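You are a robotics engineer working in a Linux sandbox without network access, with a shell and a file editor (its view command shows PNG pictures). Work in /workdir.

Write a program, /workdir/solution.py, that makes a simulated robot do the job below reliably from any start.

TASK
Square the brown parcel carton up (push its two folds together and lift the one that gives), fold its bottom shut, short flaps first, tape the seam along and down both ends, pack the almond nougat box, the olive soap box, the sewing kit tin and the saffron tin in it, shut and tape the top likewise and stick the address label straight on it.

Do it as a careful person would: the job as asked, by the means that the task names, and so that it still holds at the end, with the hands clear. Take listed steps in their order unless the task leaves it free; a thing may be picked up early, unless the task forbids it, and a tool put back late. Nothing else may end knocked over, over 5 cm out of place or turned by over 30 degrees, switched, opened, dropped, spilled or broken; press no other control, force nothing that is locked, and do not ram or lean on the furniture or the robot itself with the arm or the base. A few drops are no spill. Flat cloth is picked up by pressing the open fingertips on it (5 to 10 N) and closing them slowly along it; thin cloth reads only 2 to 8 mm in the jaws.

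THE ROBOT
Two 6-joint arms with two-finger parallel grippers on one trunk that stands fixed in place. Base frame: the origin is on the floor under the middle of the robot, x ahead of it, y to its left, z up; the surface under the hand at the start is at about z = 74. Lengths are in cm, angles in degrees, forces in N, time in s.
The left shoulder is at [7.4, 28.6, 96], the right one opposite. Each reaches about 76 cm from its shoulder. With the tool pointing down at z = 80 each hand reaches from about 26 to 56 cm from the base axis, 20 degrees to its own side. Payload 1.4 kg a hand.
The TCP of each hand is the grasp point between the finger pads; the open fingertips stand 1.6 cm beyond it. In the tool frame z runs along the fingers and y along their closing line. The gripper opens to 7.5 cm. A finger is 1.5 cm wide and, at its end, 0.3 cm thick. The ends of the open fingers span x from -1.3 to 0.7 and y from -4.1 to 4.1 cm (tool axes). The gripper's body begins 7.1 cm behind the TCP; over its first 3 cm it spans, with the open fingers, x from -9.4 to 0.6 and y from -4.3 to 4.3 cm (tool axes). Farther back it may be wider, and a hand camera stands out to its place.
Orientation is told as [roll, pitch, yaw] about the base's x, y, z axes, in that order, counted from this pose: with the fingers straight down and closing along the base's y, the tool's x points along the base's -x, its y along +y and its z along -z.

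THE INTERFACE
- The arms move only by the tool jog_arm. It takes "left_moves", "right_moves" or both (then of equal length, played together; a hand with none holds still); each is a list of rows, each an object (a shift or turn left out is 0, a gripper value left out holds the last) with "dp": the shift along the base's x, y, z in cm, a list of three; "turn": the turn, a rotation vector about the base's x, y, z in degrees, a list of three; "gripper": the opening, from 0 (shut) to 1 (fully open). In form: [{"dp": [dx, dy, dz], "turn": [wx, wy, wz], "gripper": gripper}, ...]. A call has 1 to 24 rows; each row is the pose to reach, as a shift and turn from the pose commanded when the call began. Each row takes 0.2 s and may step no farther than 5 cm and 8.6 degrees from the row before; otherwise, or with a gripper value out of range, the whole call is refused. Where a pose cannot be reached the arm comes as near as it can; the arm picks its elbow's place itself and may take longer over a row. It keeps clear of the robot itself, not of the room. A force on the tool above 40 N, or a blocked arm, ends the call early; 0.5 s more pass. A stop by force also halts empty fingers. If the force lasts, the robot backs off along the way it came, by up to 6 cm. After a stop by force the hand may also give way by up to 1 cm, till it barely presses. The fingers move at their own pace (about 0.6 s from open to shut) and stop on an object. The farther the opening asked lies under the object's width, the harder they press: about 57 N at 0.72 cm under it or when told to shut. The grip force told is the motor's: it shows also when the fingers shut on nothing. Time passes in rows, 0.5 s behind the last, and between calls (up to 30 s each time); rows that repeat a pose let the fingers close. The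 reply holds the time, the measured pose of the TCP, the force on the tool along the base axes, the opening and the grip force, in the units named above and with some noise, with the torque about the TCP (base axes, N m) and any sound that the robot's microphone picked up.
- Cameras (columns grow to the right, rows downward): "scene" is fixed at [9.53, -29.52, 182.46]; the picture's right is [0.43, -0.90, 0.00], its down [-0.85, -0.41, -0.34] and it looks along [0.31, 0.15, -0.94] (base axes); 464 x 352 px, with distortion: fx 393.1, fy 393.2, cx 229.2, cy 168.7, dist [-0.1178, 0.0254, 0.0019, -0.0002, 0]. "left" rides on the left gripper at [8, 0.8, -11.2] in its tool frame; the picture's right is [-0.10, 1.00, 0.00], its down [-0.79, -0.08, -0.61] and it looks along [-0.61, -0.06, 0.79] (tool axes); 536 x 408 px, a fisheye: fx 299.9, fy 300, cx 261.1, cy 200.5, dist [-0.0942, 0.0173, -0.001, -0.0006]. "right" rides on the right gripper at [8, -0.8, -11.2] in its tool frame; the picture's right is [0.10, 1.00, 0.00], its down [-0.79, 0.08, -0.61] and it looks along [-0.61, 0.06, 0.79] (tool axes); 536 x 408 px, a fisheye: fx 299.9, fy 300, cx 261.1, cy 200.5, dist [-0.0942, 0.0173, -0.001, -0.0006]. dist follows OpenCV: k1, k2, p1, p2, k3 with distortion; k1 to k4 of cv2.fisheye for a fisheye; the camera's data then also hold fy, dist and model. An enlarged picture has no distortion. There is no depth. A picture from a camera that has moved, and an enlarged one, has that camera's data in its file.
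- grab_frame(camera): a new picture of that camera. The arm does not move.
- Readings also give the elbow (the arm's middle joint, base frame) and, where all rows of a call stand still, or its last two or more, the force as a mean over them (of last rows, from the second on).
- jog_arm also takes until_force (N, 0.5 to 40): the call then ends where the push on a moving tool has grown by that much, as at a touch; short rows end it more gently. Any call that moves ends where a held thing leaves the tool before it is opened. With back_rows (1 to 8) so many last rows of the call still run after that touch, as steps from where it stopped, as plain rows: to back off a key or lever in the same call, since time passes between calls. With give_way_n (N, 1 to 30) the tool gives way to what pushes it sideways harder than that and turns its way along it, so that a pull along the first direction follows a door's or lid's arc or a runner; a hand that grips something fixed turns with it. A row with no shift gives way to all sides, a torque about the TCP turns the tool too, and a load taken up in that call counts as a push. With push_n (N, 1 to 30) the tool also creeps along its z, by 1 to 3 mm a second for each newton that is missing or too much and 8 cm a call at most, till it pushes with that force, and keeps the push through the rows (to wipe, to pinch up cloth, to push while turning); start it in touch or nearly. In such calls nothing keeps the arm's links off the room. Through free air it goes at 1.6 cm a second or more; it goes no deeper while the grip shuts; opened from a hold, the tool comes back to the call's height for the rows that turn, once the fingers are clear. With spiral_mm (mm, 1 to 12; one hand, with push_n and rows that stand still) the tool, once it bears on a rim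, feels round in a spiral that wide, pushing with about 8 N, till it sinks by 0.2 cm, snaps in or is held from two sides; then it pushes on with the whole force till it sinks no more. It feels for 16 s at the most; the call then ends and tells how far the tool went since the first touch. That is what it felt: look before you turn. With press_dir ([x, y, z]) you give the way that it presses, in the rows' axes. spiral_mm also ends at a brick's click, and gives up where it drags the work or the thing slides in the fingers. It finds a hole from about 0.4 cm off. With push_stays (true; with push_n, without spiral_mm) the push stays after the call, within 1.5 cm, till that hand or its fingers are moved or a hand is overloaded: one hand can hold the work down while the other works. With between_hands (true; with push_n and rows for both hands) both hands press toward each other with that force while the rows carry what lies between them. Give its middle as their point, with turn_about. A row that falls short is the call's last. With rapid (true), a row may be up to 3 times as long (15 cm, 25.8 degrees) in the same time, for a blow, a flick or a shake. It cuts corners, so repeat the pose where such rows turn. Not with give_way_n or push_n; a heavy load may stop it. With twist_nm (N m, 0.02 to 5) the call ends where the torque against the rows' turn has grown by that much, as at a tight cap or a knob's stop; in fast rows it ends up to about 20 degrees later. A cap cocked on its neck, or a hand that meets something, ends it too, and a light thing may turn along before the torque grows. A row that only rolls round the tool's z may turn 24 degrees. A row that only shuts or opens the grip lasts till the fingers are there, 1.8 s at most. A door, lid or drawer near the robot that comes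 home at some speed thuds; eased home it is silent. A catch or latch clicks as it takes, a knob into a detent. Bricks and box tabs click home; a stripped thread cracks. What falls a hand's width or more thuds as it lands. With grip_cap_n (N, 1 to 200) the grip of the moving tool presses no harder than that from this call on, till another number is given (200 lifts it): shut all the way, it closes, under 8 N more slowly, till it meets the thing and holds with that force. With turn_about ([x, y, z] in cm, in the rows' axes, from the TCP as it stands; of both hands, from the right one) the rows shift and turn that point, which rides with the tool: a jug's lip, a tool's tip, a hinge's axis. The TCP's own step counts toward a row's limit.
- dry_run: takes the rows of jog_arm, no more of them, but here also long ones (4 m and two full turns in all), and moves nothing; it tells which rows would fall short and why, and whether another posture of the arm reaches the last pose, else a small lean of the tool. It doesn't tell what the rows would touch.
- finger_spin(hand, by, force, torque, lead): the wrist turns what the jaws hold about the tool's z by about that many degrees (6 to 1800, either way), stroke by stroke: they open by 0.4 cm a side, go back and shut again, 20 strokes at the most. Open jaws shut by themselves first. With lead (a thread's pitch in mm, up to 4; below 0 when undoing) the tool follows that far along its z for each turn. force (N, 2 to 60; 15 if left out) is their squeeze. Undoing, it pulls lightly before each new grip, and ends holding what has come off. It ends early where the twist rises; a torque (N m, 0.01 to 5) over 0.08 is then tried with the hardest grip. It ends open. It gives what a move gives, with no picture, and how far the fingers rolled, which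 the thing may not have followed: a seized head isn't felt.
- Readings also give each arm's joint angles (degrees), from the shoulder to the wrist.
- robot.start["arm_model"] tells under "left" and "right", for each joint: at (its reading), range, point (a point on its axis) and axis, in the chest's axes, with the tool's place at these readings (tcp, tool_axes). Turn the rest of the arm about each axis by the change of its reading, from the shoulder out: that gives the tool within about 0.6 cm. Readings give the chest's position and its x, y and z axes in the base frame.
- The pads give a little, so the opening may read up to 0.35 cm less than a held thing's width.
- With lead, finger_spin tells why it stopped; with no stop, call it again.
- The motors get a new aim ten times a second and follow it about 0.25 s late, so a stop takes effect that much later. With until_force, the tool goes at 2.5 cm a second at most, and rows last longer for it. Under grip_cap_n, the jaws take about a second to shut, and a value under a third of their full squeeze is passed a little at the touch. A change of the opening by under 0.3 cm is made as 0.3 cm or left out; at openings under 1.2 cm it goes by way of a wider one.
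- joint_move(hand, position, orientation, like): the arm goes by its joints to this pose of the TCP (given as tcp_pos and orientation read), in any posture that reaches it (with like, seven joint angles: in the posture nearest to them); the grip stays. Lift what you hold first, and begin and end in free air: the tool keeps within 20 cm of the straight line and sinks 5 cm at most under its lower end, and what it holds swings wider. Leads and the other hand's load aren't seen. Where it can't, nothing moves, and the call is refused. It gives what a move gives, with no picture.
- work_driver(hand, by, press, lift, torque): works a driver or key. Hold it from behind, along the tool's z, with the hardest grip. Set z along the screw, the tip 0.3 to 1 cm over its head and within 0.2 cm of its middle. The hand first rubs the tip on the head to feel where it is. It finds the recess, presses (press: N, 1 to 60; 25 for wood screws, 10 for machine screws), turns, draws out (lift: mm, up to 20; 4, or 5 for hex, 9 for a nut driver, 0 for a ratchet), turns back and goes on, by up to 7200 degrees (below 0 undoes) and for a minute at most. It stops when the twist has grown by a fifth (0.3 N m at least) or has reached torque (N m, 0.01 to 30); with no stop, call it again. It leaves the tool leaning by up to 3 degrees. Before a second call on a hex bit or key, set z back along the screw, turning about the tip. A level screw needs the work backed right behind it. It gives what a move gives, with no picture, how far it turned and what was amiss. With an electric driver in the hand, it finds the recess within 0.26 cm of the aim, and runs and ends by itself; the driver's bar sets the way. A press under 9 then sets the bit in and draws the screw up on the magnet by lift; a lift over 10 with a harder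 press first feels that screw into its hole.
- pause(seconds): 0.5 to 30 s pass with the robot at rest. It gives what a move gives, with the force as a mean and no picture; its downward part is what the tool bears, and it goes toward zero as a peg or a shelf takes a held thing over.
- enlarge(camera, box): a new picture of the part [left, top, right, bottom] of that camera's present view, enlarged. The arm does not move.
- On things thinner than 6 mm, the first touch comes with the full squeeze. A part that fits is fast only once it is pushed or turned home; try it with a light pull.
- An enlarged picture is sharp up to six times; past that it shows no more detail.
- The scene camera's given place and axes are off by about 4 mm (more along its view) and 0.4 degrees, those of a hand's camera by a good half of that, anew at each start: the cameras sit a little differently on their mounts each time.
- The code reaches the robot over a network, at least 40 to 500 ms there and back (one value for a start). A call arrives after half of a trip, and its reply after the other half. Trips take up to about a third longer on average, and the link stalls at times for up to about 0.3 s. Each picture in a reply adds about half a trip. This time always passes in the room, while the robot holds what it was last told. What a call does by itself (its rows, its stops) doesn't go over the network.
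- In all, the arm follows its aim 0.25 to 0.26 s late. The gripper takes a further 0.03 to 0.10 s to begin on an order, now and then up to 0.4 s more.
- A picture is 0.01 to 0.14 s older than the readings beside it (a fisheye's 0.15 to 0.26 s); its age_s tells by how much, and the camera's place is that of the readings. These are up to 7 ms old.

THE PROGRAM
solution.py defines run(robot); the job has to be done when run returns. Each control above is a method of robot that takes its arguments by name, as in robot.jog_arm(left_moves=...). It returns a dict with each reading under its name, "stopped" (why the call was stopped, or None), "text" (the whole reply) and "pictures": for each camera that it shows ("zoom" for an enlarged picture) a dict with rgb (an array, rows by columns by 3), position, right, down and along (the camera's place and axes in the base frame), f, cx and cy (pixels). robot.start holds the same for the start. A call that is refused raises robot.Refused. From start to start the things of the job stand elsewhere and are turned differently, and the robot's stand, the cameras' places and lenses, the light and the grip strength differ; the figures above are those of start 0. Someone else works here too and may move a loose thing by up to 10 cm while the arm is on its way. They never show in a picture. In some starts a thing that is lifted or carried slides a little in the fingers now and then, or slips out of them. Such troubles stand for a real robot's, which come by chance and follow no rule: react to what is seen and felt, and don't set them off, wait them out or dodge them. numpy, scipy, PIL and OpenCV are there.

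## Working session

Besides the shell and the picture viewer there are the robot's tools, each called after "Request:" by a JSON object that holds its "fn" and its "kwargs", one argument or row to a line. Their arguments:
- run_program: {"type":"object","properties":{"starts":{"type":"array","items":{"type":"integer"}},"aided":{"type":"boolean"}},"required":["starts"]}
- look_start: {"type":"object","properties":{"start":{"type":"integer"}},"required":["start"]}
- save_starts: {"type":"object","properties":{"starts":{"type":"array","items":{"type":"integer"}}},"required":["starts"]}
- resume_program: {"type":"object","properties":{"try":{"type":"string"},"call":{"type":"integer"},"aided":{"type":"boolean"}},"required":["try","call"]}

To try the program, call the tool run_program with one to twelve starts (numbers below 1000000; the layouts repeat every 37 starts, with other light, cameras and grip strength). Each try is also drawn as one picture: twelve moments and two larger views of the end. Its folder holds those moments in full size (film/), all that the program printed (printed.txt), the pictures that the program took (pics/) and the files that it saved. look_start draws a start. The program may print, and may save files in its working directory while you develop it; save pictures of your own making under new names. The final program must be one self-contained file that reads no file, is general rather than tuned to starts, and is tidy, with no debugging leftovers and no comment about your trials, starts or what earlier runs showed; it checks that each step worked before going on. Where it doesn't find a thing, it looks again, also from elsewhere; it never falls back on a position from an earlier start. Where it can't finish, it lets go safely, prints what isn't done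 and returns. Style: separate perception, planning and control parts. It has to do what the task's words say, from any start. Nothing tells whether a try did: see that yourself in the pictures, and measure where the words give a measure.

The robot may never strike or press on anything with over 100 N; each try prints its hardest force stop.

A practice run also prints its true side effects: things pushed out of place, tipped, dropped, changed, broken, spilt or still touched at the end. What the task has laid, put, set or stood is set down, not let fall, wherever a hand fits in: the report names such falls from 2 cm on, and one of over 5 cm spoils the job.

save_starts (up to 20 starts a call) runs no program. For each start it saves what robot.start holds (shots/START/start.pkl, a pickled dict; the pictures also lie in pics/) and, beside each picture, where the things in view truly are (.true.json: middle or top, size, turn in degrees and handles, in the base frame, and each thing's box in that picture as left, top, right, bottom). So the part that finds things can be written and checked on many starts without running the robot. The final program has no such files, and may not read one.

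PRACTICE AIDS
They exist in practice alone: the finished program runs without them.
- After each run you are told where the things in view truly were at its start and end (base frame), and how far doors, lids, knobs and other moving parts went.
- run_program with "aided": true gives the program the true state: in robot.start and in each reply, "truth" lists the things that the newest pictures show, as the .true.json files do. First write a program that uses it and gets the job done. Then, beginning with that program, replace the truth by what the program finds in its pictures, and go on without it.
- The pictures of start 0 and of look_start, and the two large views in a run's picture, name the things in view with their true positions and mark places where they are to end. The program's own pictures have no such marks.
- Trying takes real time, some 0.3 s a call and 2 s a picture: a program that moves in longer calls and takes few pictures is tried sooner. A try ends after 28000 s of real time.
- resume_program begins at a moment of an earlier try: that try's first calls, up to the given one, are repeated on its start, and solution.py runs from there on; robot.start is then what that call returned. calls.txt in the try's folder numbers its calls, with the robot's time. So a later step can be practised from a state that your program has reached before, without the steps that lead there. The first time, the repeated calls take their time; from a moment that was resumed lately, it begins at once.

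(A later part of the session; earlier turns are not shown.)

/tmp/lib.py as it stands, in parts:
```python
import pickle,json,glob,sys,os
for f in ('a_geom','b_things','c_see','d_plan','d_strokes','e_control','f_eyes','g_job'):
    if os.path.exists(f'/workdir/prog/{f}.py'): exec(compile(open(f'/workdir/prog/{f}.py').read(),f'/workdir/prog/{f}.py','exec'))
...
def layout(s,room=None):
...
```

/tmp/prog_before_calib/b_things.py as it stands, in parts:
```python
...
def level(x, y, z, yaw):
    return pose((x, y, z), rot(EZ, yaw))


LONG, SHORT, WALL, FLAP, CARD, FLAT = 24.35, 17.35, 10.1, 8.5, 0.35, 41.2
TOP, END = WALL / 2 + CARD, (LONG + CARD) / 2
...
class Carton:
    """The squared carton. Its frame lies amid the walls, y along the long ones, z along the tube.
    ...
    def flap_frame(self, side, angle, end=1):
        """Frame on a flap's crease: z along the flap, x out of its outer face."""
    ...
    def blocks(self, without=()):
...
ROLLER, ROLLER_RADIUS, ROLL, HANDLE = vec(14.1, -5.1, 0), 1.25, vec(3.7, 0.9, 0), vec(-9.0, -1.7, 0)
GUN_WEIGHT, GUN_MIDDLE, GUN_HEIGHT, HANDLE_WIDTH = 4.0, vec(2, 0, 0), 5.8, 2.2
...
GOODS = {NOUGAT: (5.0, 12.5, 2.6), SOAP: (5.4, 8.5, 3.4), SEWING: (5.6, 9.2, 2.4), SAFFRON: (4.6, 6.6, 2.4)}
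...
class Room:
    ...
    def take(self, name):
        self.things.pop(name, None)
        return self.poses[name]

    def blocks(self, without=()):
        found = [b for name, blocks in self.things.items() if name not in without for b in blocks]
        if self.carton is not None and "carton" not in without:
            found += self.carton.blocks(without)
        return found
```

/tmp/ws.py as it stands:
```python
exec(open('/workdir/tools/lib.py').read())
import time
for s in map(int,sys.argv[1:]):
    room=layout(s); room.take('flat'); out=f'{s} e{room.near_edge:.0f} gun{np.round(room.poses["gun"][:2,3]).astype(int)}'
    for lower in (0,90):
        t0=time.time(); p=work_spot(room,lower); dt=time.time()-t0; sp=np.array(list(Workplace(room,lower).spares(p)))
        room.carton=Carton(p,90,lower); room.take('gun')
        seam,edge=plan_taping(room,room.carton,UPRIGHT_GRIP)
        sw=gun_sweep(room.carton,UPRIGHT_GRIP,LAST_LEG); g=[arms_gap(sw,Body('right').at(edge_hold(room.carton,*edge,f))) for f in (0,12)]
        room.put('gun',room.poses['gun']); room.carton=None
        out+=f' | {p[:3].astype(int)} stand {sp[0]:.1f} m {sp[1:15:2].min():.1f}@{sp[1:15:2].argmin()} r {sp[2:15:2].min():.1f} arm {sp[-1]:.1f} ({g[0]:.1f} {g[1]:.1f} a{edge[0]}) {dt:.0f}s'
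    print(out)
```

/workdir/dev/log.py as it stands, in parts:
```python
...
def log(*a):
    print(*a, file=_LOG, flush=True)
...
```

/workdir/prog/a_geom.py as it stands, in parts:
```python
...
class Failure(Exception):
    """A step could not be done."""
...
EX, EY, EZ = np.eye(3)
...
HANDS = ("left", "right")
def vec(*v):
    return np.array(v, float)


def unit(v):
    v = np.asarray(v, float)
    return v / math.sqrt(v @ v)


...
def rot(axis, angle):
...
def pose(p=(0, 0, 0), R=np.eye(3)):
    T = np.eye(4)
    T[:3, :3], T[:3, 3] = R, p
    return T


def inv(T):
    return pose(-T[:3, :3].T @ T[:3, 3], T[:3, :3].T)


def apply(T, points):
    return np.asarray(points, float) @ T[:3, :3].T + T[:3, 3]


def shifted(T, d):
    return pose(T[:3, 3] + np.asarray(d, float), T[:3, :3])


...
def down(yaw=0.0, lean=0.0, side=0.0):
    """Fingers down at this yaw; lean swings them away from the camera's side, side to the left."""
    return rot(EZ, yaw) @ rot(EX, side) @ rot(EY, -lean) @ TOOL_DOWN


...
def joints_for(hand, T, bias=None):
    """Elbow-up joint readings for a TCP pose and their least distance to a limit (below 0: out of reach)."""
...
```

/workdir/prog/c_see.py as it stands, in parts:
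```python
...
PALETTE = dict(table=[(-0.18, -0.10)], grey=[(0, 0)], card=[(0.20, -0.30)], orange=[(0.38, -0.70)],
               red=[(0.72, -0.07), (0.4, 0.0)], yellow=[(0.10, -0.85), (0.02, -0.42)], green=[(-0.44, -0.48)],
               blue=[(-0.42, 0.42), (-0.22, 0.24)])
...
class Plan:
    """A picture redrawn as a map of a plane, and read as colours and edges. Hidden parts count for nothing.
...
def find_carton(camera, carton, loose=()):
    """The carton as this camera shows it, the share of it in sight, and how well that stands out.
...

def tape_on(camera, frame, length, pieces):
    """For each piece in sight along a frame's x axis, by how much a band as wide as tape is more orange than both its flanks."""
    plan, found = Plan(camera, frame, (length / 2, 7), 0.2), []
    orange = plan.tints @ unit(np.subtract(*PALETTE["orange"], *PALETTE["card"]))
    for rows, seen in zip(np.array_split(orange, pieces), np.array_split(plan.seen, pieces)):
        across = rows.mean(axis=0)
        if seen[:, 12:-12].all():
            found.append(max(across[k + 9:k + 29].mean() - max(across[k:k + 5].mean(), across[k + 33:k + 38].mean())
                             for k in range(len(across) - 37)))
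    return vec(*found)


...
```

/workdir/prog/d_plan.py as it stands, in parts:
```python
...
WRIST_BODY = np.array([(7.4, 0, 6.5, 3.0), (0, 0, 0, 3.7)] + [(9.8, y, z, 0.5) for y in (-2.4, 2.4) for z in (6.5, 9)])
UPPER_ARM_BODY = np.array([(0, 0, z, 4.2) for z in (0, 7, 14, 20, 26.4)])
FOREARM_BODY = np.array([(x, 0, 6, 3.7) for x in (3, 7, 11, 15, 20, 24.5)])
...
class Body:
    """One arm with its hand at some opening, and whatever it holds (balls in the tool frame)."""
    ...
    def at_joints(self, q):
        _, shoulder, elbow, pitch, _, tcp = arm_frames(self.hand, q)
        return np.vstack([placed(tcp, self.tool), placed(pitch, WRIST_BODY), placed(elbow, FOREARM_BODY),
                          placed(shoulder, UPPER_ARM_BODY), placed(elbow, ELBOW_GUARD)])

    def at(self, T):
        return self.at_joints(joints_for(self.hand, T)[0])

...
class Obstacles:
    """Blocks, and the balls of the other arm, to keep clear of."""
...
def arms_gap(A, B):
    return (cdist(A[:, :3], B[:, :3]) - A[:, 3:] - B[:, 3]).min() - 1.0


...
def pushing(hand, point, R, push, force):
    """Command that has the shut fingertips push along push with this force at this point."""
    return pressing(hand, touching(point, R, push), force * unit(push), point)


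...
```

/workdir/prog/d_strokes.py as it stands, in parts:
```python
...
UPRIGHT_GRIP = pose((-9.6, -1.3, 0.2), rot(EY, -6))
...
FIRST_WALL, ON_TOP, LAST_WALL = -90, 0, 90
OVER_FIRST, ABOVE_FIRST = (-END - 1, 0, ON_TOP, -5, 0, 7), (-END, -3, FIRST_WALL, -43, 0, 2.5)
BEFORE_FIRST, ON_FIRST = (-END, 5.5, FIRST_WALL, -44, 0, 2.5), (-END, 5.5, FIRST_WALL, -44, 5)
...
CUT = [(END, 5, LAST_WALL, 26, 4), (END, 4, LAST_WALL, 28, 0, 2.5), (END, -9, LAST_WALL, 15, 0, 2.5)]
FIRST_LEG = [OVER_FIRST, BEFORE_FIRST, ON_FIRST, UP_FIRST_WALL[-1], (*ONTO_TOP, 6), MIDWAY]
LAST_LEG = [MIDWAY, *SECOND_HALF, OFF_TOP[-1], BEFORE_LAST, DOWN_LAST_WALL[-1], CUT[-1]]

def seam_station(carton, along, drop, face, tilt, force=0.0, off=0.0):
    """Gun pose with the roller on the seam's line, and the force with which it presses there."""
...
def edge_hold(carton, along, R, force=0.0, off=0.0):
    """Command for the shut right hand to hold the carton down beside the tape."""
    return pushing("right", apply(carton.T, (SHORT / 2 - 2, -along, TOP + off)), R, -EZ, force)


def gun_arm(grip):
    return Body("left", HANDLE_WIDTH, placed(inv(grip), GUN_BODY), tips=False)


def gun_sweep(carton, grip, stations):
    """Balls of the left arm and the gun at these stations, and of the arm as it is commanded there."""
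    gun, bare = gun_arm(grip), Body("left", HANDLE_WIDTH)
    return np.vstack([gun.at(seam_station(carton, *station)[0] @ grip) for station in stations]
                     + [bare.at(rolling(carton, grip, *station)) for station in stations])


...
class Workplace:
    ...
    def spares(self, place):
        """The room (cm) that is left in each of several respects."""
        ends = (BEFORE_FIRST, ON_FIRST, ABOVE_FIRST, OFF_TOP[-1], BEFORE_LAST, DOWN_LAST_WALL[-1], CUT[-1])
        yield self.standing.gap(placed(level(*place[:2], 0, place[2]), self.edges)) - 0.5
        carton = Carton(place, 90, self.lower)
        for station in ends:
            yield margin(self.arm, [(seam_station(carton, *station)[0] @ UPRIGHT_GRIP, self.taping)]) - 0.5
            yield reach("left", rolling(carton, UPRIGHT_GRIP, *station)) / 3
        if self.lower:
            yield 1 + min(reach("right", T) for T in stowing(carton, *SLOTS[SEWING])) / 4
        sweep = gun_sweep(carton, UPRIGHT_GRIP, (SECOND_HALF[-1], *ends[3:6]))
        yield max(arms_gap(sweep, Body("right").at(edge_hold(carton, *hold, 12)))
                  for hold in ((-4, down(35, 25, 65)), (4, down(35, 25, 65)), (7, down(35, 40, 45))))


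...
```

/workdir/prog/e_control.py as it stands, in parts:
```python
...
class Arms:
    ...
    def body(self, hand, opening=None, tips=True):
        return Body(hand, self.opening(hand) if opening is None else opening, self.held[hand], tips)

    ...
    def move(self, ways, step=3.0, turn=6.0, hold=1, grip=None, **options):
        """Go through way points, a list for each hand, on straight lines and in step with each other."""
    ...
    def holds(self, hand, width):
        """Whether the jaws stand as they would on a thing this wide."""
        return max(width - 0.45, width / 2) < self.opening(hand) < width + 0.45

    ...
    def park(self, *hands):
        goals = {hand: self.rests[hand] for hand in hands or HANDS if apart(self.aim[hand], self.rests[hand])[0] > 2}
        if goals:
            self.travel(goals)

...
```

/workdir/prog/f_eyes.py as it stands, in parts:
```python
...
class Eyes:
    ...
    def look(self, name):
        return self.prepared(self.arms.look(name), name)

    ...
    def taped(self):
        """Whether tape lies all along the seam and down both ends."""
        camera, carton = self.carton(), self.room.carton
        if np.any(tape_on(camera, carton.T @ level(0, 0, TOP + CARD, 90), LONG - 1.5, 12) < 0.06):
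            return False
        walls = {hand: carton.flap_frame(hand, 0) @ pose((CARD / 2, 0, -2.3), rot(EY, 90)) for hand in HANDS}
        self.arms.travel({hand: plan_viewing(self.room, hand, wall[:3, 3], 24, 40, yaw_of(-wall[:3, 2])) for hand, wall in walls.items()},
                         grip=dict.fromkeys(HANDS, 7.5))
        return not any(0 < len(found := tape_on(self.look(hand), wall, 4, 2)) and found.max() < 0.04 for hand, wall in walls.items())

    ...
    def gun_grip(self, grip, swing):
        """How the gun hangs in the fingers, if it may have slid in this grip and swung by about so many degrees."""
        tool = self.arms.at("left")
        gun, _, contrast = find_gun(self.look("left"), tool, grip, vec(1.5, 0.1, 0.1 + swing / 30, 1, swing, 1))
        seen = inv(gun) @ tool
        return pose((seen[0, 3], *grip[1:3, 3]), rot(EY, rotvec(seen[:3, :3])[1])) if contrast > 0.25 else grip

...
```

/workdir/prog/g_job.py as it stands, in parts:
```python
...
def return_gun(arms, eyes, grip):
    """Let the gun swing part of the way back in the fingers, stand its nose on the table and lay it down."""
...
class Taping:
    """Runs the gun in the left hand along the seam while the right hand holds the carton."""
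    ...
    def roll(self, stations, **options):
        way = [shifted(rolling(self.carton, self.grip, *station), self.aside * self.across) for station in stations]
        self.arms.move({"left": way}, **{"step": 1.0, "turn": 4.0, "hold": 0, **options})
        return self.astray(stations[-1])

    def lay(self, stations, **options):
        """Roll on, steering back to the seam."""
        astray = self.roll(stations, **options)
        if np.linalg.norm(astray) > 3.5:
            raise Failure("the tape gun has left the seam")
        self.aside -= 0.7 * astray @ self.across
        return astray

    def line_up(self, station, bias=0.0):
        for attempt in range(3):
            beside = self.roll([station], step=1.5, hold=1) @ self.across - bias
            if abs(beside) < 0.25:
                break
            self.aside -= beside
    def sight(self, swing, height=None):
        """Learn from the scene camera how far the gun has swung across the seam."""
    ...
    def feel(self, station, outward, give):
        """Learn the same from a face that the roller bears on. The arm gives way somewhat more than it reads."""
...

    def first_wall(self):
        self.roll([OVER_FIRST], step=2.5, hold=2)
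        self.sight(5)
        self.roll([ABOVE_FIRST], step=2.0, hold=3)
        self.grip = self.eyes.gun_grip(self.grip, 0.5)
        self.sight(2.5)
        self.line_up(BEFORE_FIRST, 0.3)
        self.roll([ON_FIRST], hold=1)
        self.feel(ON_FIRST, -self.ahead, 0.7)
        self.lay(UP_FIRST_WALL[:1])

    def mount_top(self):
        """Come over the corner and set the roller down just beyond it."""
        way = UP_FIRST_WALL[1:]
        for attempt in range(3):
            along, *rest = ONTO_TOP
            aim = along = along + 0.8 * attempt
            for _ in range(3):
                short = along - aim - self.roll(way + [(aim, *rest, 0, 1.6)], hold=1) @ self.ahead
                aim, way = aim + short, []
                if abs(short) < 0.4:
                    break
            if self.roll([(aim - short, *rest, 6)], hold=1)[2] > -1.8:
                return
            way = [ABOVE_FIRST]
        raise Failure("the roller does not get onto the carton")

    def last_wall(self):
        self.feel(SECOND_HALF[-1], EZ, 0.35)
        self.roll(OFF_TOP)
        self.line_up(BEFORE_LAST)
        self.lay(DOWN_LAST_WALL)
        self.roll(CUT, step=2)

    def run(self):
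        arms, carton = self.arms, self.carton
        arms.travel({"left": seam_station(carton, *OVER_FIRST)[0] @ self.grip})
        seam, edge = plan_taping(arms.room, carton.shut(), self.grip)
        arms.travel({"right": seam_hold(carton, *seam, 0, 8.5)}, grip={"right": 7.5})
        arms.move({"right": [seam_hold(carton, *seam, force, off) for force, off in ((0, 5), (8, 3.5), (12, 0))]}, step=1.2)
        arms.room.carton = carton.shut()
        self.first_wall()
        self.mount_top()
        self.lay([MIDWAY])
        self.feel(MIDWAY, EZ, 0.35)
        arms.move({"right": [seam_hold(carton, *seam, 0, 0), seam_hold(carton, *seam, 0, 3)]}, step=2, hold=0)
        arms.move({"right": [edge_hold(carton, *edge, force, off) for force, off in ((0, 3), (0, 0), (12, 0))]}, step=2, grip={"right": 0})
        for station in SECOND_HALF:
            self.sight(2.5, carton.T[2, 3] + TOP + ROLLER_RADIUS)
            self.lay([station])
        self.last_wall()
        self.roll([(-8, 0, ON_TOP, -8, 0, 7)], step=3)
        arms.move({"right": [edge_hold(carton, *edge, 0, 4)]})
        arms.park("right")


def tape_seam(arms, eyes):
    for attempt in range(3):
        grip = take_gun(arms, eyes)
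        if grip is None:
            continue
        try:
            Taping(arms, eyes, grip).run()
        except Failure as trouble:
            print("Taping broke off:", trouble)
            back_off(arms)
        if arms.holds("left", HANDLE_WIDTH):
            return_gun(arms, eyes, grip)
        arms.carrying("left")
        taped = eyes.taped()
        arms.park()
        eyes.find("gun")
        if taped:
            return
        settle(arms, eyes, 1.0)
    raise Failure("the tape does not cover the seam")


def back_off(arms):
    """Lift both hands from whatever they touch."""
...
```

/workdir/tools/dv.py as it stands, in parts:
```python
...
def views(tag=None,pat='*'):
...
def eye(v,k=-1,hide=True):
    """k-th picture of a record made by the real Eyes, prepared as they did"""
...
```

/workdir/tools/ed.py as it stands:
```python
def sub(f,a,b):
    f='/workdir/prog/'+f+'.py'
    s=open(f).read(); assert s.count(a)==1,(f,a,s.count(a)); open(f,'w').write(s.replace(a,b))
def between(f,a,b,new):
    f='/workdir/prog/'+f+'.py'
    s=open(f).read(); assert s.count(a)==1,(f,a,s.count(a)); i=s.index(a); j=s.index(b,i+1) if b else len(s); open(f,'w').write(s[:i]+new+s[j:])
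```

```bash
cd /workdir && export OMP_NUM_THREADS=1 OPENBLAS_NUM_THREADS=1; cat > /tmp/a.py <<'E'
exec(open('/workdir/tools/lib.py').read())
def name(b,i):
    n=len(b.tool); 
    for k,m in (('tool',n),('wrist',len(WRIST_BODY)),('fore',len(FOREARM_BODY)),('upper',len(UPPER_ARM_BODY)),('guard',2)):
        if i<m: return f'{k}{b.tool[i,:3].round().astype(int).tolist() if k=="tool" else i}'
        i-=m
s=int(sys.argv[1]); place=vec(*map(float,sys.argv[2:5]),90); lower=int(sys.argv[5])
room=layout(s); room.take('flat'); room.take('gun')
if lower: [room.take(k) for k in GOODS]
C=Carton(place,90,lower); room.carton=C; ob=Obstacles(room.blocks(('carton',))); obc=Obstacles(room.blocks())
L=gun_arm(UPRIGHT_GRIP); body=Body('right'); bare=Body('right',tips=False)
S={st:L.at(seam_station(C,*st)[0]@UPRIGHT_GRIP) for st in LAST_LEG}
for tag,leg in (('all',LAST_LEG),('wall',LAST_LEG[3:])):
    sweep=gun_sweep(C,UPRIGHT_GRIP,leg); out=[]
    for across,along in itertools.product((7.5,6.7,-6.7),(-10,-6,-3,0,4,7,10)):
        for yaw,lean,side in itertools.product(range(-40,101,20),(-10,10,25,40,55,70),(0,25,45,55,65,75)):
            R=down(yaw,lean,side)
            if R[2,2]>-0.2: continue
            Ts=[pushing('right',apply(C.T,(across,-along,TOP)),R,-EZ,f) for f in (0,12)]
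            Q=[joints_for('right',T) for T in Ts]
            if min(sp for q,sp in Q)<3: continue
            if bare.room(Q[0][0],obc)<0.3: continue
            g=min(arms_gap(body.at_joints(q),sweep) for q,_ in Q)
            out.append((g,across,along,yaw,lean,side,Q[0][0]))
    out.sort(key=lambda o:-o[0]); seen=set()
    for o in out:
        if o[1:3] in seen: continue
        seen.add(o[1:3]); B=body.at_joints(o[-1]); A=np.vstack([S[st] for st in leg]); D=cdist(A[:,:3],B[:,:3])-A[:,3:]-B[:,3]-1; i,j=np.unravel_index(D.argmin(),D.shape); n=len(S[leg[0]])
        print(tag,'%.1f'%o[0],o[1:6],o[-1].round(),'st',i//n,name(L,i%n),name(body,j))
        if len(seen)>6: break
E
(python3 /tmp/a.py 15 39 -2.5 -52 90 > /tmp/o1 & python3 /tmp/a.py 4 42 0 -40 90 > /tmp/o2; wait); cat /tmp/o1 /tmp/o2
```

```text
all 0.9 (7.5, 10, 40, 25, 75) [ -1.  57.  85.  85.  20. -55.] st 5 tool[-4, 0, 0] upper1
all 0.8 (7.5, 7, 40, 25, 75) [  2.  60.  78.  84.  18. -49.] st 5 tool[-4, 0, 0] upper1
all 0.7 (6.7, 10, 40, 25, 75) [  0.  55.  88.  82.  19. -53.] st 5 tool[-4, 0, 0] upper1
all 0.7 (7.5, 4, 40, 25, 75) [  4.  63.  69.  83.  17. -43.] st 6 tool[-4, 0, 0] upper1
all 0.6 (6.7, 7, 40, 25, 75) [  3.  58.  81.  81.  18. -47.] st 5 tool[-4, 0, 0] upper1
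all 0.5 (7.5, -3, 40, 25, 75) [  9.  75.  42.  84.  15. -28.] st 6 tool[-4, 0, 0] upper1
all 0.5 (6.7, 4, 40, 25, 75) [  5.  61.  73.  79.  16. -41.] st 5 tool[-4, 0, 0] upper1
wall 0.9 (7.5, 10, 40, 25, 75) [ -1.  57.  85.  85.  20. -55.] st 2 tool[-4, 0, 0] upper1
wall 0.8 (7.5, 7, 40, 25, 75) [  2.  60.  78.  84.  18. -49.] st 2 tool[-4, 0, 0] upper1
wall 0.7 (6.7, 10, 40, 25, 75) [  0.  55.  88.  82.  19. -53.] st 2 tool[-4, 0, 0] upper1
wall 0.7 (7.5, 4, 40, 25, 75) [  4.  63.  69.  83.  17. -43.] st 3 tool[-4, 0, 0] upper1
wall 0.6 (6.7, 7, 40, 25, 75) [  3.  58.  81.  81.  18. -47.] st 2 tool[-4, 0, 0] upper1
wall 0.5 (7.5, -3, 40, 25, 75) [  9.  75.  42.  84.  15. -28.] st 3 tool[-4, 0, 0] upper1
wall 0.5 (6.7, 4, 40, 25, 75) [  5.  61.  73.  79.  16. -41.] st 2 tool[-4, 0, 0] upper1
all -0.4 (7.5, 10, 40, 55, 55) [  1.  28. 132. -26.  28.  20.] st 5 tool[-9, -4, -7] upper1
all -0.5 (6.7, 10, 40, 55, 55) [  2.  27. 134. -28.  29.  21.] st 5 tool[-9, -4, -7] upper1
all -0.9 (7.5, 7, 40, 55, 45) [  7.  26. 129. -24.  38.  16.] st 4 tool[-7, -4, -6] upper2
all -1.1 (6.7, 7, 40, 55, 45) [  8.  25. 131. -26.  39.  17.] st 4 tool[-7, -4, -6] upper2
all -1.4 (7.5, 4, 40, 55, 45) [ 10.  29. 124. -25.  41.  20.] st 4 tool[-7, -4, -6] upper2
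all -1.5 (6.7, 4, 40, 55, 45) [ 11.  28. 125. -26.  41.  20.] st 4 tool[-7, -4, -6] upper2
all -2.5 (6.7, 0, 80, 70, 0) [ 15.  33. 116. -18.  32. -36.] st 4 tool[-7, -4, -6] upper2
wall -0.4 (7.5, 10, 40, 55, 55) [  1.  28. 132. -26.  28.  20.] st 2 tool[-9, -4, -7] upper1
wall -0.5 (6.7, 10, 40, 55, 55) [  2.  27. 134. -28.  29.  21.] st 2 tool[-9, -4, -7] upper1
wall -0.9 (7.5, 7, 40, 55, 45) [  7.  26. 129. -24.  38.  16.] st 1 tool[-7, -4, -6] upper2
wall -1.1 (6.7, 7, 40, 55, 45) [  8.  25. 131. -26.  39.  17.] st 1 tool[-7, -4, -6] upper2
wall -1.4 (7.5, 4, 40, 55, 45) [ 10.  29. 124. -25.  41.  20.] st 1 tool[-7, -4, -6] upper2
wall -1.5 (6.7, 4, 40, 55, 45) [ 11.  28. 125. -26.  41.  20.] st 1 tool[-7, -4, -6] upper2
wall -2.5 (6.7, 0, 80, 70, 0) [ 15.  33. 116. -18.  32. -36.] st 1 tool[-7, -4, -6] upper2
```

```bash
cd /workdir && export OMP_NUM_THREADS=1 OPENBLAS_NUM_THREADS=1; cat > /tmp/a.py <<'E'
exec(open('/workdir/tools/dv.py').read())
def bands(camera, frame, length, pieces):
    plan, found = Plan(camera, frame, (length / 2, 7), 0.2), []
    orange = plan.tints @ unit(np.subtract(*PALETTE["orange"], *PALETTE["card"])); light=np.log(plan.light+4)
    for part in np.array_split(np.arange(len(orange)), pieces):
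        if plan.seen[part, 12:-12].all():
            r=[]
            for layer in (orange,light,-light):
                across = layer[part].mean(axis=0)
                r.append(max(across[k + 9:k + 29].mean() - max(across[k:k + 5].mean(), across[k + 33:k + 38].mean()) for k in range(len(across) - 37)))
            found.append(r)
    return np.round(found,2).tolist()
for v in views('taped','13[68]*'):
    carton=Carton(*v['room']['carton'])
    for k,(n,name) in enumerate(v['pics']):
        if name not in HANDS: continue
        cam=eye(v,k); W=lambda d: carton.flap_frame(name, 0) @ pose((CARD / 2, 0, -d), rot(EY, 90))
        ray=unit(cam.T[:3,3]-W(2)[:3,3]); 
        print(v['run'],n,name,'inc %.0f'%math.degrees(math.acos(abs(ray@W(2)[:3,2]))),bands(cam,W(2.1),2.6,1),'bare' if not carton.lower else '',bands(cam,W(8.3),2,1) if not carton.lower else '')
E
python3 /tmp/a.py
```

```text
136_start35 203 left inc 48 [[0.27, 0.01, 0.02]] bare [[-0.02, -0.07, -0.07]]
136_start35 204 right inc 40 [[0.35, -0.04, 0.14]] bare [[0.0, 0.0, 0.01]]
136_start39 208 left inc 47 [[0.34, -0.01, 0.03]] bare [[0.01, 0.02, 0.01]]
136_start39 209 right inc 40 [[0.32, -0.02, 0.13]] bare [[0.0, 0.02, 0.02]]
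136_start44 205 left inc 47 [[0.31, 0.01, 0.06]] bare [[-0.02, -0.06, -0.09]]
136_start44 206 right inc 40 [[0.36, -0.03, 0.14]] bare [[0.0, -0.0, 0.0]]
136_start54 238 left inc 45 [[0.39, 0.0, 0.09]] bare [[-0.01, -0.05, -0.06]]
136_start54 239 right inc 40 [[0.0, -0.02, 0.02]] bare [[0.0, 0.01, 0.01]]
136_start54 299 left inc 44 [[0.4, 0.0, 0.1]] bare [[-0.02, -0.06, -0.06]]
136_start54 300 right inc 40 [[0.0, -0.01, 0.02]] bare [[0.0, 0.01, 0.01]]
138_start35 207 left inc 45 [[0.36, 0.0, 0.07]] bare [[-0.02, -0.08, -0.09]]
138_start35 208 right inc 40 [[0.37, -0.04, 0.11]] bare [[0.0, 0.0, -0.02]]
138_start35 420 left inc 51 [[0.12, -0.02, -0.02]]  
138_start35 421 right inc 40 [[0.34, -0.03, 0.13]]  
138_start47 217 left inc 47 [[0.23, -0.02, -0.04]] bare [[0.01, 0.0, 0.0]]
138_start47 218 right inc 40 [[0.37, -0.04, 0.14]] bare [[0.01, -0.01, 0.01]]
138_start47 425 left inc 56 [[-0.0, 0.09, -0.04]]  
138_start47 487 left inc 56 [[-0.0, 0.08, -0.04]]  
138_start47 549 left inc 56 [[0.01, 0.07, -0.03]]  
138_start52 214 left inc 44 [[0.38, 0.02, 0.05]] bare [[0.01, 0.02, 0.03]]
138_start52 215 right inc 40 [[0.36, -0.04, 0.15]] bare [[0.0, -0.01, 0.0]]
138_start54 203 left inc 44 [[0.36, 0.0, 0.1]] bare [[0.0, -0.02, -0.03]]
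138_start54 204 right inc 40 [[0.38, -0.05, 0.16]] bare [[0.0, 0.01, 0.01]]
138_start54 413 left inc 45 [[0.22, -0.07, -0.08]]  
138_start54 414 right inc 40 [[0.37, -0.03, 0.16]]  
```

```bash
cd /workdir && export OMP_NUM_THREADS=1 OPENBLAS_NUM_THREADS=1; python3 - <<'E'
exec(open('/workdir/tools/ed.py').read())
between('d_strokes','OVER_FIRST, ABOVE_FIRST = ','CUT = [','''OVER_FIRST, ABOVE_FIRST = (-END - 1, 0, ON_TOP, -5, 0, 7), (-END, -3, FIRST_WALL, -40, 0, 2.5)
BEFORE_FIRST, ON_FIRST = (-END, 5.5, FIRST_WALL, -41, 0, 2.5), (-END, 5.5, FIRST_WALL, -44, 5)
UP_FIRST_WALL = [(-END, 0.5, FIRST_WALL, -43, 5), (-END, -1, FIRST_WALL, -42, 4.5), (-END, -2.8, FIRST_WALL, -38, 3)]
ONTO_TOP, MIDWAY = (1.8 - END, 0, ON_TOP, -33), (-3, 0, ON_TOP, -22, 6)
SECOND_HALF = [(3, 0, ON_TOP, 5, 6), (9, 0, ON_TOP, 36, 6), (END + 0.1, 0, ON_TOP, 44, 5)]
OFF_TOP = [(END + 0.6, 0, ON_TOP, 44, 0, 0.5), (END, -1.5, LAST_WALL, 41, 0, 2)]
BEFORE_LAST, WITHDRAWN = (END, 3.2, LAST_WALL, 41, 0, 2), (-8, 0, ON_TOP, -8, 0, 7)
DOWN_LAST_WALL = [(END, 3.2, LAST_WALL, 47, 0, 0.3)] + [(END, drop, LAST_WALL, 47, 5) for drop in (3.2, 0.9, 5.5)]
''')
sub('d_strokes','LAST_LEG = [MIDWAY, *SECOND_HALF, OFF_TOP[-1], BEFORE_LAST, DOWN_LAST_WALL[-1], CUT[-1]]','LAST_LEG = [MIDWAY, *SECOND_HALF, OFF_TOP[-1], BEFORE_LAST, *DOWN_LAST_WALL[::3], CUT[-1]]')
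sub('d_strokes','''(SECOND_HALF[-1], *ends[3:6]))
        yield max(arms_gap(sweep, Body("right").at(edge_hold(carton, *hold, 12)))
                  for hold in ((-4, down(35, 25, 65)), (4, down(35, 25, 65)), (7, down(35, 40, 45))))''','''LAST_LEG[3:-1])
        yield max(arms_gap(sweep, Body("right").at(edge_hold(carton, *hold, 12))) - 0.6
                  for hold in ((-4, down(35, 25, 65)), (4, down(35, 25, 65)), (7, down(35, 40, 45))))''')
between('g_job','    def first_wall(self):','    def last_wall(self):','''    def first_wall(self):
        self.roll([ABOVE_FIRST], step=2.0, hold=3)
        self.grip = self.eyes.gun_grip(self.grip, 0.5)
        self.sight(2.5)
        self.line_up(BEFORE_FIRST, 0.3)
        self.roll([ON_FIRST], hold=1)
        self.feel(ON_FIRST, -self.ahead, 0.7)
        self.lay(UP_FIRST_WALL[:1])

    def mount_top(self, farther):
        """Come over the corner and set the roller down just beyond it. Returns whether it stays on top."""
        way, (along, *rest) = UP_FIRST_WALL[1:], ONTO_TOP
        aim = along = along + farther
        for attempt in range(3):
            short = along - aim - self.roll(way + [(aim, *rest, 0, 1.6)], hold=1) @ self.ahead
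            aim, way = aim + short, []
            if abs(short) < 0.4:
                break
        return self.roll([(aim - short, *rest, 6)], hold=1)[2] > -1.8

    def begin(self):
        self.roll([OVER_FIRST], step=2.5, hold=2)
        self.sight(5)
        for farther in (0, 0.7, 1.4):
            self.first_wall()
            if self.mount_top(farther):
                return
        raise Failure("the roller does not get onto the carton")

''')
sub('g_job','''        self.first_wall()
        self.mount_top()
''','''        self.begin()
''')
sub('g_job','''        self.last_wall()
        self.roll([(-8, 0, ON_TOP, -8, 0, 7)], step=3)
        arms.move({"right": [edge_hold(carton, *edge, 0, 4)]})
        arms.park("right")
''','''        self.last_wall()

    def withdraw(self):
        """Raise the roller from wherever it is, bring the gun back over the carton and take the right hand away."""
        arms = self.arms
        gun = inv(self.carton.T) @ arms.at("left") @ inv(self.grip)
        (_, y, z), tilt = apply(gun, ROLLER), math.degrees(math.asin(gun[1, 0]))
        if z < TOP + 6:
            self.roll([(-y, 0, ON_TOP, share * tilt, 0, height) for share, height in ((0.7, max(z - TOP, 0) + 1), (0.3, 8))], step=2)
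        self.roll([WITHDRAWN], step=3)
        arms.move({"right": [shifted(arms.at("right"), up * EZ) for up in (0.5, 4.5)]})
        arms.park("right")
''')
sub('g_job','''        try:
            Taping(arms, eyes, grip).run()
        except Failure as trouble:
            print("Taping broke off:", trouble)
            back_off(arms)
        if arms.holds("left", HANDLE_WIDTH):
            return_gun(arms, eyes, grip)
''','''        taping = Taping(arms, eyes, grip)
        try:
            taping.run()
        except Failure as trouble:
            print("Taping broke off:", trouble)
        taping.withdraw()
        if arms.holds("left", HANDLE_WIDTH):
            return_gun(arms, eyes, taping.grip)
''')
between('c_see','def tape_on','\n\n\n','''def tape_on(camera, frame, length, pieces):
    """For each piece in sight along a frame's x axis, by how much a band as wide as tape stands out from both its flanks.

    It is more orange than they are or, where it gleams, lighter."""
    plan = Plan(camera, frame, (length / 2, 7), 0.2)
    layers = plan.tints @ unit(np.subtract(*PALETTE["orange"], *PALETTE["card"])), np.log(plan.light + 4)
    return vec(*(max(across[k + 9:k + 29].mean() - max(across[k:k + 5].mean(), across[k + 33:k + 38].mean())
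                     for across in (layer[rows].mean(axis=0) for layer in layers) for k in range(len(across) - 37))
                 for rows in np.array_split(np.arange(len(plan.light)), pieces) if plan.seen[rows, 12:-12].all()))''')
sub('f_eyes','''        if np.any(tape_on(camera, carton.T @ level(0, 0, TOP + CARD, 90), LONG - 1.5, 12) < 0.06):
            return False
        walls = {hand: carton.flap_frame(hand, 0) @ pose((CARD / 2, 0, -2.3), rot(EY, 90)) for hand in HANDS}''','''        seam = tape_on(camera, carton.T @ level(0, 0, TOP + CARD, 90), LONG - 1.2, 18)
        if len(seam) and np.any(seam < np.maximum(0.6 * ndimage.median_filter(seam, 7, mode="mirror"), 0.05)):
            return False
        walls = {hand: carton.flap_frame(hand, 0) @ pose((CARD / 2, 0, -2.1), rot(EY, 90)) for hand in HANDS}''')
sub('f_eyes','''        return not any(0 < len(found := tape_on(self.look(hand), wall, 4, 2)) and found.max() < 0.04 for hand, wall in walls.items())''','''        return all(np.all(tape_on(self.look(hand), wall, 2.6, 1) > 0.04) for hand, wall in walls.items())''')
E
cat > /tmp/a.py <<'E'
exec(open('/workdir/tools/dv.py').read())
for v in views('carton','13[68]*'):
    if 'tape' not in v['phase'] and 'lay_down' not in v['phase']: continue
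    carton=Carton(*v['room']['carton']); cam=eye(v)
    if 'tape' in v['phase']:
        s=tape_on(cam,carton.T @ level(0, 0, TOP + CARD, 90),LONG-1.2,18); r=s/ndimage.median_filter(s,7,mode='mirror'); print(v['run'],v['n'],len(s),'min %.2f'%s.min(),'ratio',r[[0,-1]],'%.2f'%r.min())
    else:
        standing = find_carton(cam, Carton((*carton.place[:3], 90), 90))[0]; print(v['run'],'lying',tape_on(cam, standing.T @ level(0, 0, TOP + CARD, 90), 20, 10))
E
python3 /tmp/a.py; (python3 /tmp/ws.py 4 8 12 15 17 22 > /tmp/o1 & python3 /tmp/ws.py 29 31 36 10 1 11 13 > /tmp/o2; wait); cat /tmp/o1 /tmp/o2
```

```text
136_start35 200 18 min 0.36 ratio [1.   1.02] 0.99
136_start39 205 18 min 0.16 ratio [1.06 1.01] 0.98
136_start44 202 18 min 0.30 ratio [0.98 1.04] 0.98
136_start54 184 18 min -0.01 ratio [1.23 1.37] 0.29
136_start54 236 18 min 0.30 ratio [0.99 1.02] 0.99
136_start54 297 18 min 0.30 ratio [0.98 1.02] 0.98
138_start35 204 18 min 0.36 ratio [1.   1.03] 0.99
138_start35 lying [ 0.01  0.01  0.01  0.01  0.01  0.01  0.01  0.01  0.   -0.  ]
138_start35 417 18 min 0.35 ratio [1.   1.03] 0.99
138_start47 214 18 min 0.47 ratio [1.01 1.01] 0.99
138_start47 lying [0.01 0.01 0.01 0.   0.01 0.01 0.01 0.02 0.01 0.01]
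138_start47 422 18 min 0.14 ratio [0.3  1.04] 0.30
138_start47 484 18 min 0.48 ratio [1.01 1.07] 0.98
138_start47 546 18 min 0.48 ratio [1.01 1.09] 0.98
138_start52 211 18 min 0.21 ratio [0.97 1.  ] 0.97
138_start52 lying [0.01 0.01 0.01 0.01 0.02 0.03 0.04 0.04 0.03 0.02]
138_start54 200 18 min 0.32 ratio [1.01 1.04] 0.98
138_start54 lying [ 0.   -0.    0.01  0.01 -0.    0.01  0.    0.01  0.   -0.  ]
138_start54 410 18 min 0.30 ratio [1.01 1.  ] 0.99
4 e17 gun[40 15] | [ 38  -5 -55] stand 0.4 m 0.7@0 r 11.5 arm 0.8 (0.6 0.9 a0) 5s | [ 42   0 -37] stand -1.8 m -0.5@0 r 5.9 arm -1.8 (-1.2 -1.4 a7) 5s
8 e31 gun[55 18] | [ 43  -6 -55] stand 1.7 m 1.4@2 r 2.3 arm 1.2 (-0.5 -0.2 a4) 4s | [ 43  -5 -58] stand 1.0 m 1.9@2 r 3.0 arm 1.0 (1.6 1.6 a7) 6s
12 e21 gun[45 21] | [ 42  -2 -55] stand 1.6 m 2.0@0 r 4.1 arm 2.6 (2.2 2.4 a0) 1s | [ 39  -2 -52] stand 0.9 m 1.0@0 r 6.0 arm 0.4 (1.4 1.3 a7) 10s
15 e19 gun[43 22] | [ 42  -1 -52] stand 1.6 m 1.4@0 r 7.2 arm 1.9 (1.6 1.8 a0) 0s | [ 43   1 -46] stand 0.7 m 1.4@1 r 6.2 arm 0.6 (2.3 1.5 a7) 3s
17 e36 gun[60 19] | [ 43  -5 -55] stand 2.2 m 1.4@2 r 2.4 arm 1.4 (0.0 0.4 a4) 7s | [ 43  -4 -58] stand 1.5 m 2.0@2 r 3.1 arm 1.7 (1.6 1.5 a0) 8s
22 e17 gun[36 22] | [ 39   0 -52] stand 1.4 m 1.6@5 r 10.4 arm 2.1 (1.6 1.6 a0) 2s | [ 40   1 -46] stand 0.9 m 1.4@1 r 6.3 arm 0.9 (1.9 1.3 a7) 2s
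29 e21 gun[46 16] | [ 43  -6 -55] stand 1.2 m 1.4@2 r 2.3 arm 1.2 (-0.5 -0.2 a4) 5s | [ 42  -4 -55] stand 0.0 m -0.2@0 r 5.9 arm 0.4 (1.6 1.3 a7) 8s
31 e27 gun[52 16] | [ 41  -7 -58] stand 0.9 m 1.6@2 r 2.6 arm 0.9 (0.4 0.7 a0) 5s | [ 42  -7 -61] stand 1.4 m 0.6@2 r 1.3 arm 0.6 (1.5 1.5 a7) 6s
36 e21 gun[46 16] | [ 39  -7 -61] stand 1.7 m 1.5@5 r 2.9 arm 2.5 (1.4 1.6 a0) 5s | [ 43  -5 -58] stand 1.0 m 0.9@0 r 3.0 arm 1.0 (1.6 1.6 a7) 6s
10 e21 gun[42 32] | [ 42   2 -49] stand 7.2 m 4.3@5 r 9.8 arm 2.0 (1.7 1.9 a0) 0s | [ 42   3 -46] stand 7.1 m 2.7@1 r 5.5 arm 1.8 (2.0 1.6 a7) 0s
1 e25 gun[47 22] | [ 42  -1 -55] stand 1.5 m 2.7@2 r 4.1 arm 3.1 (2.0 2.1 a0) 1s | [ 42  -1 -55] stand 1.5 m 2.7@1 r 4.7 arm 2.7 (1.7 1.5 a0) 1s
11 e21 gun[47 16] | [ 39  -7 -61] stand 1.7 m 1.5@5 r 2.9 arm 2.5 (1.4 1.6 a0) 5s | [ 40  -6 -61] stand 0.8 m 0.9@0 r 5.1 arm 1.2 (1.3 1.3 a0) 7s
13 e20 gun[41 31] | [ 40   4 -46] stand 2.7 m 2.1@0 r 10.1 arm 1.6 (1.6 2.0 a0) 1s | [ 38   5 -40] stand 3.4 m 1.3@0 r 5.2 arm 1.4 (1.8 1.5 a7) 4s
```

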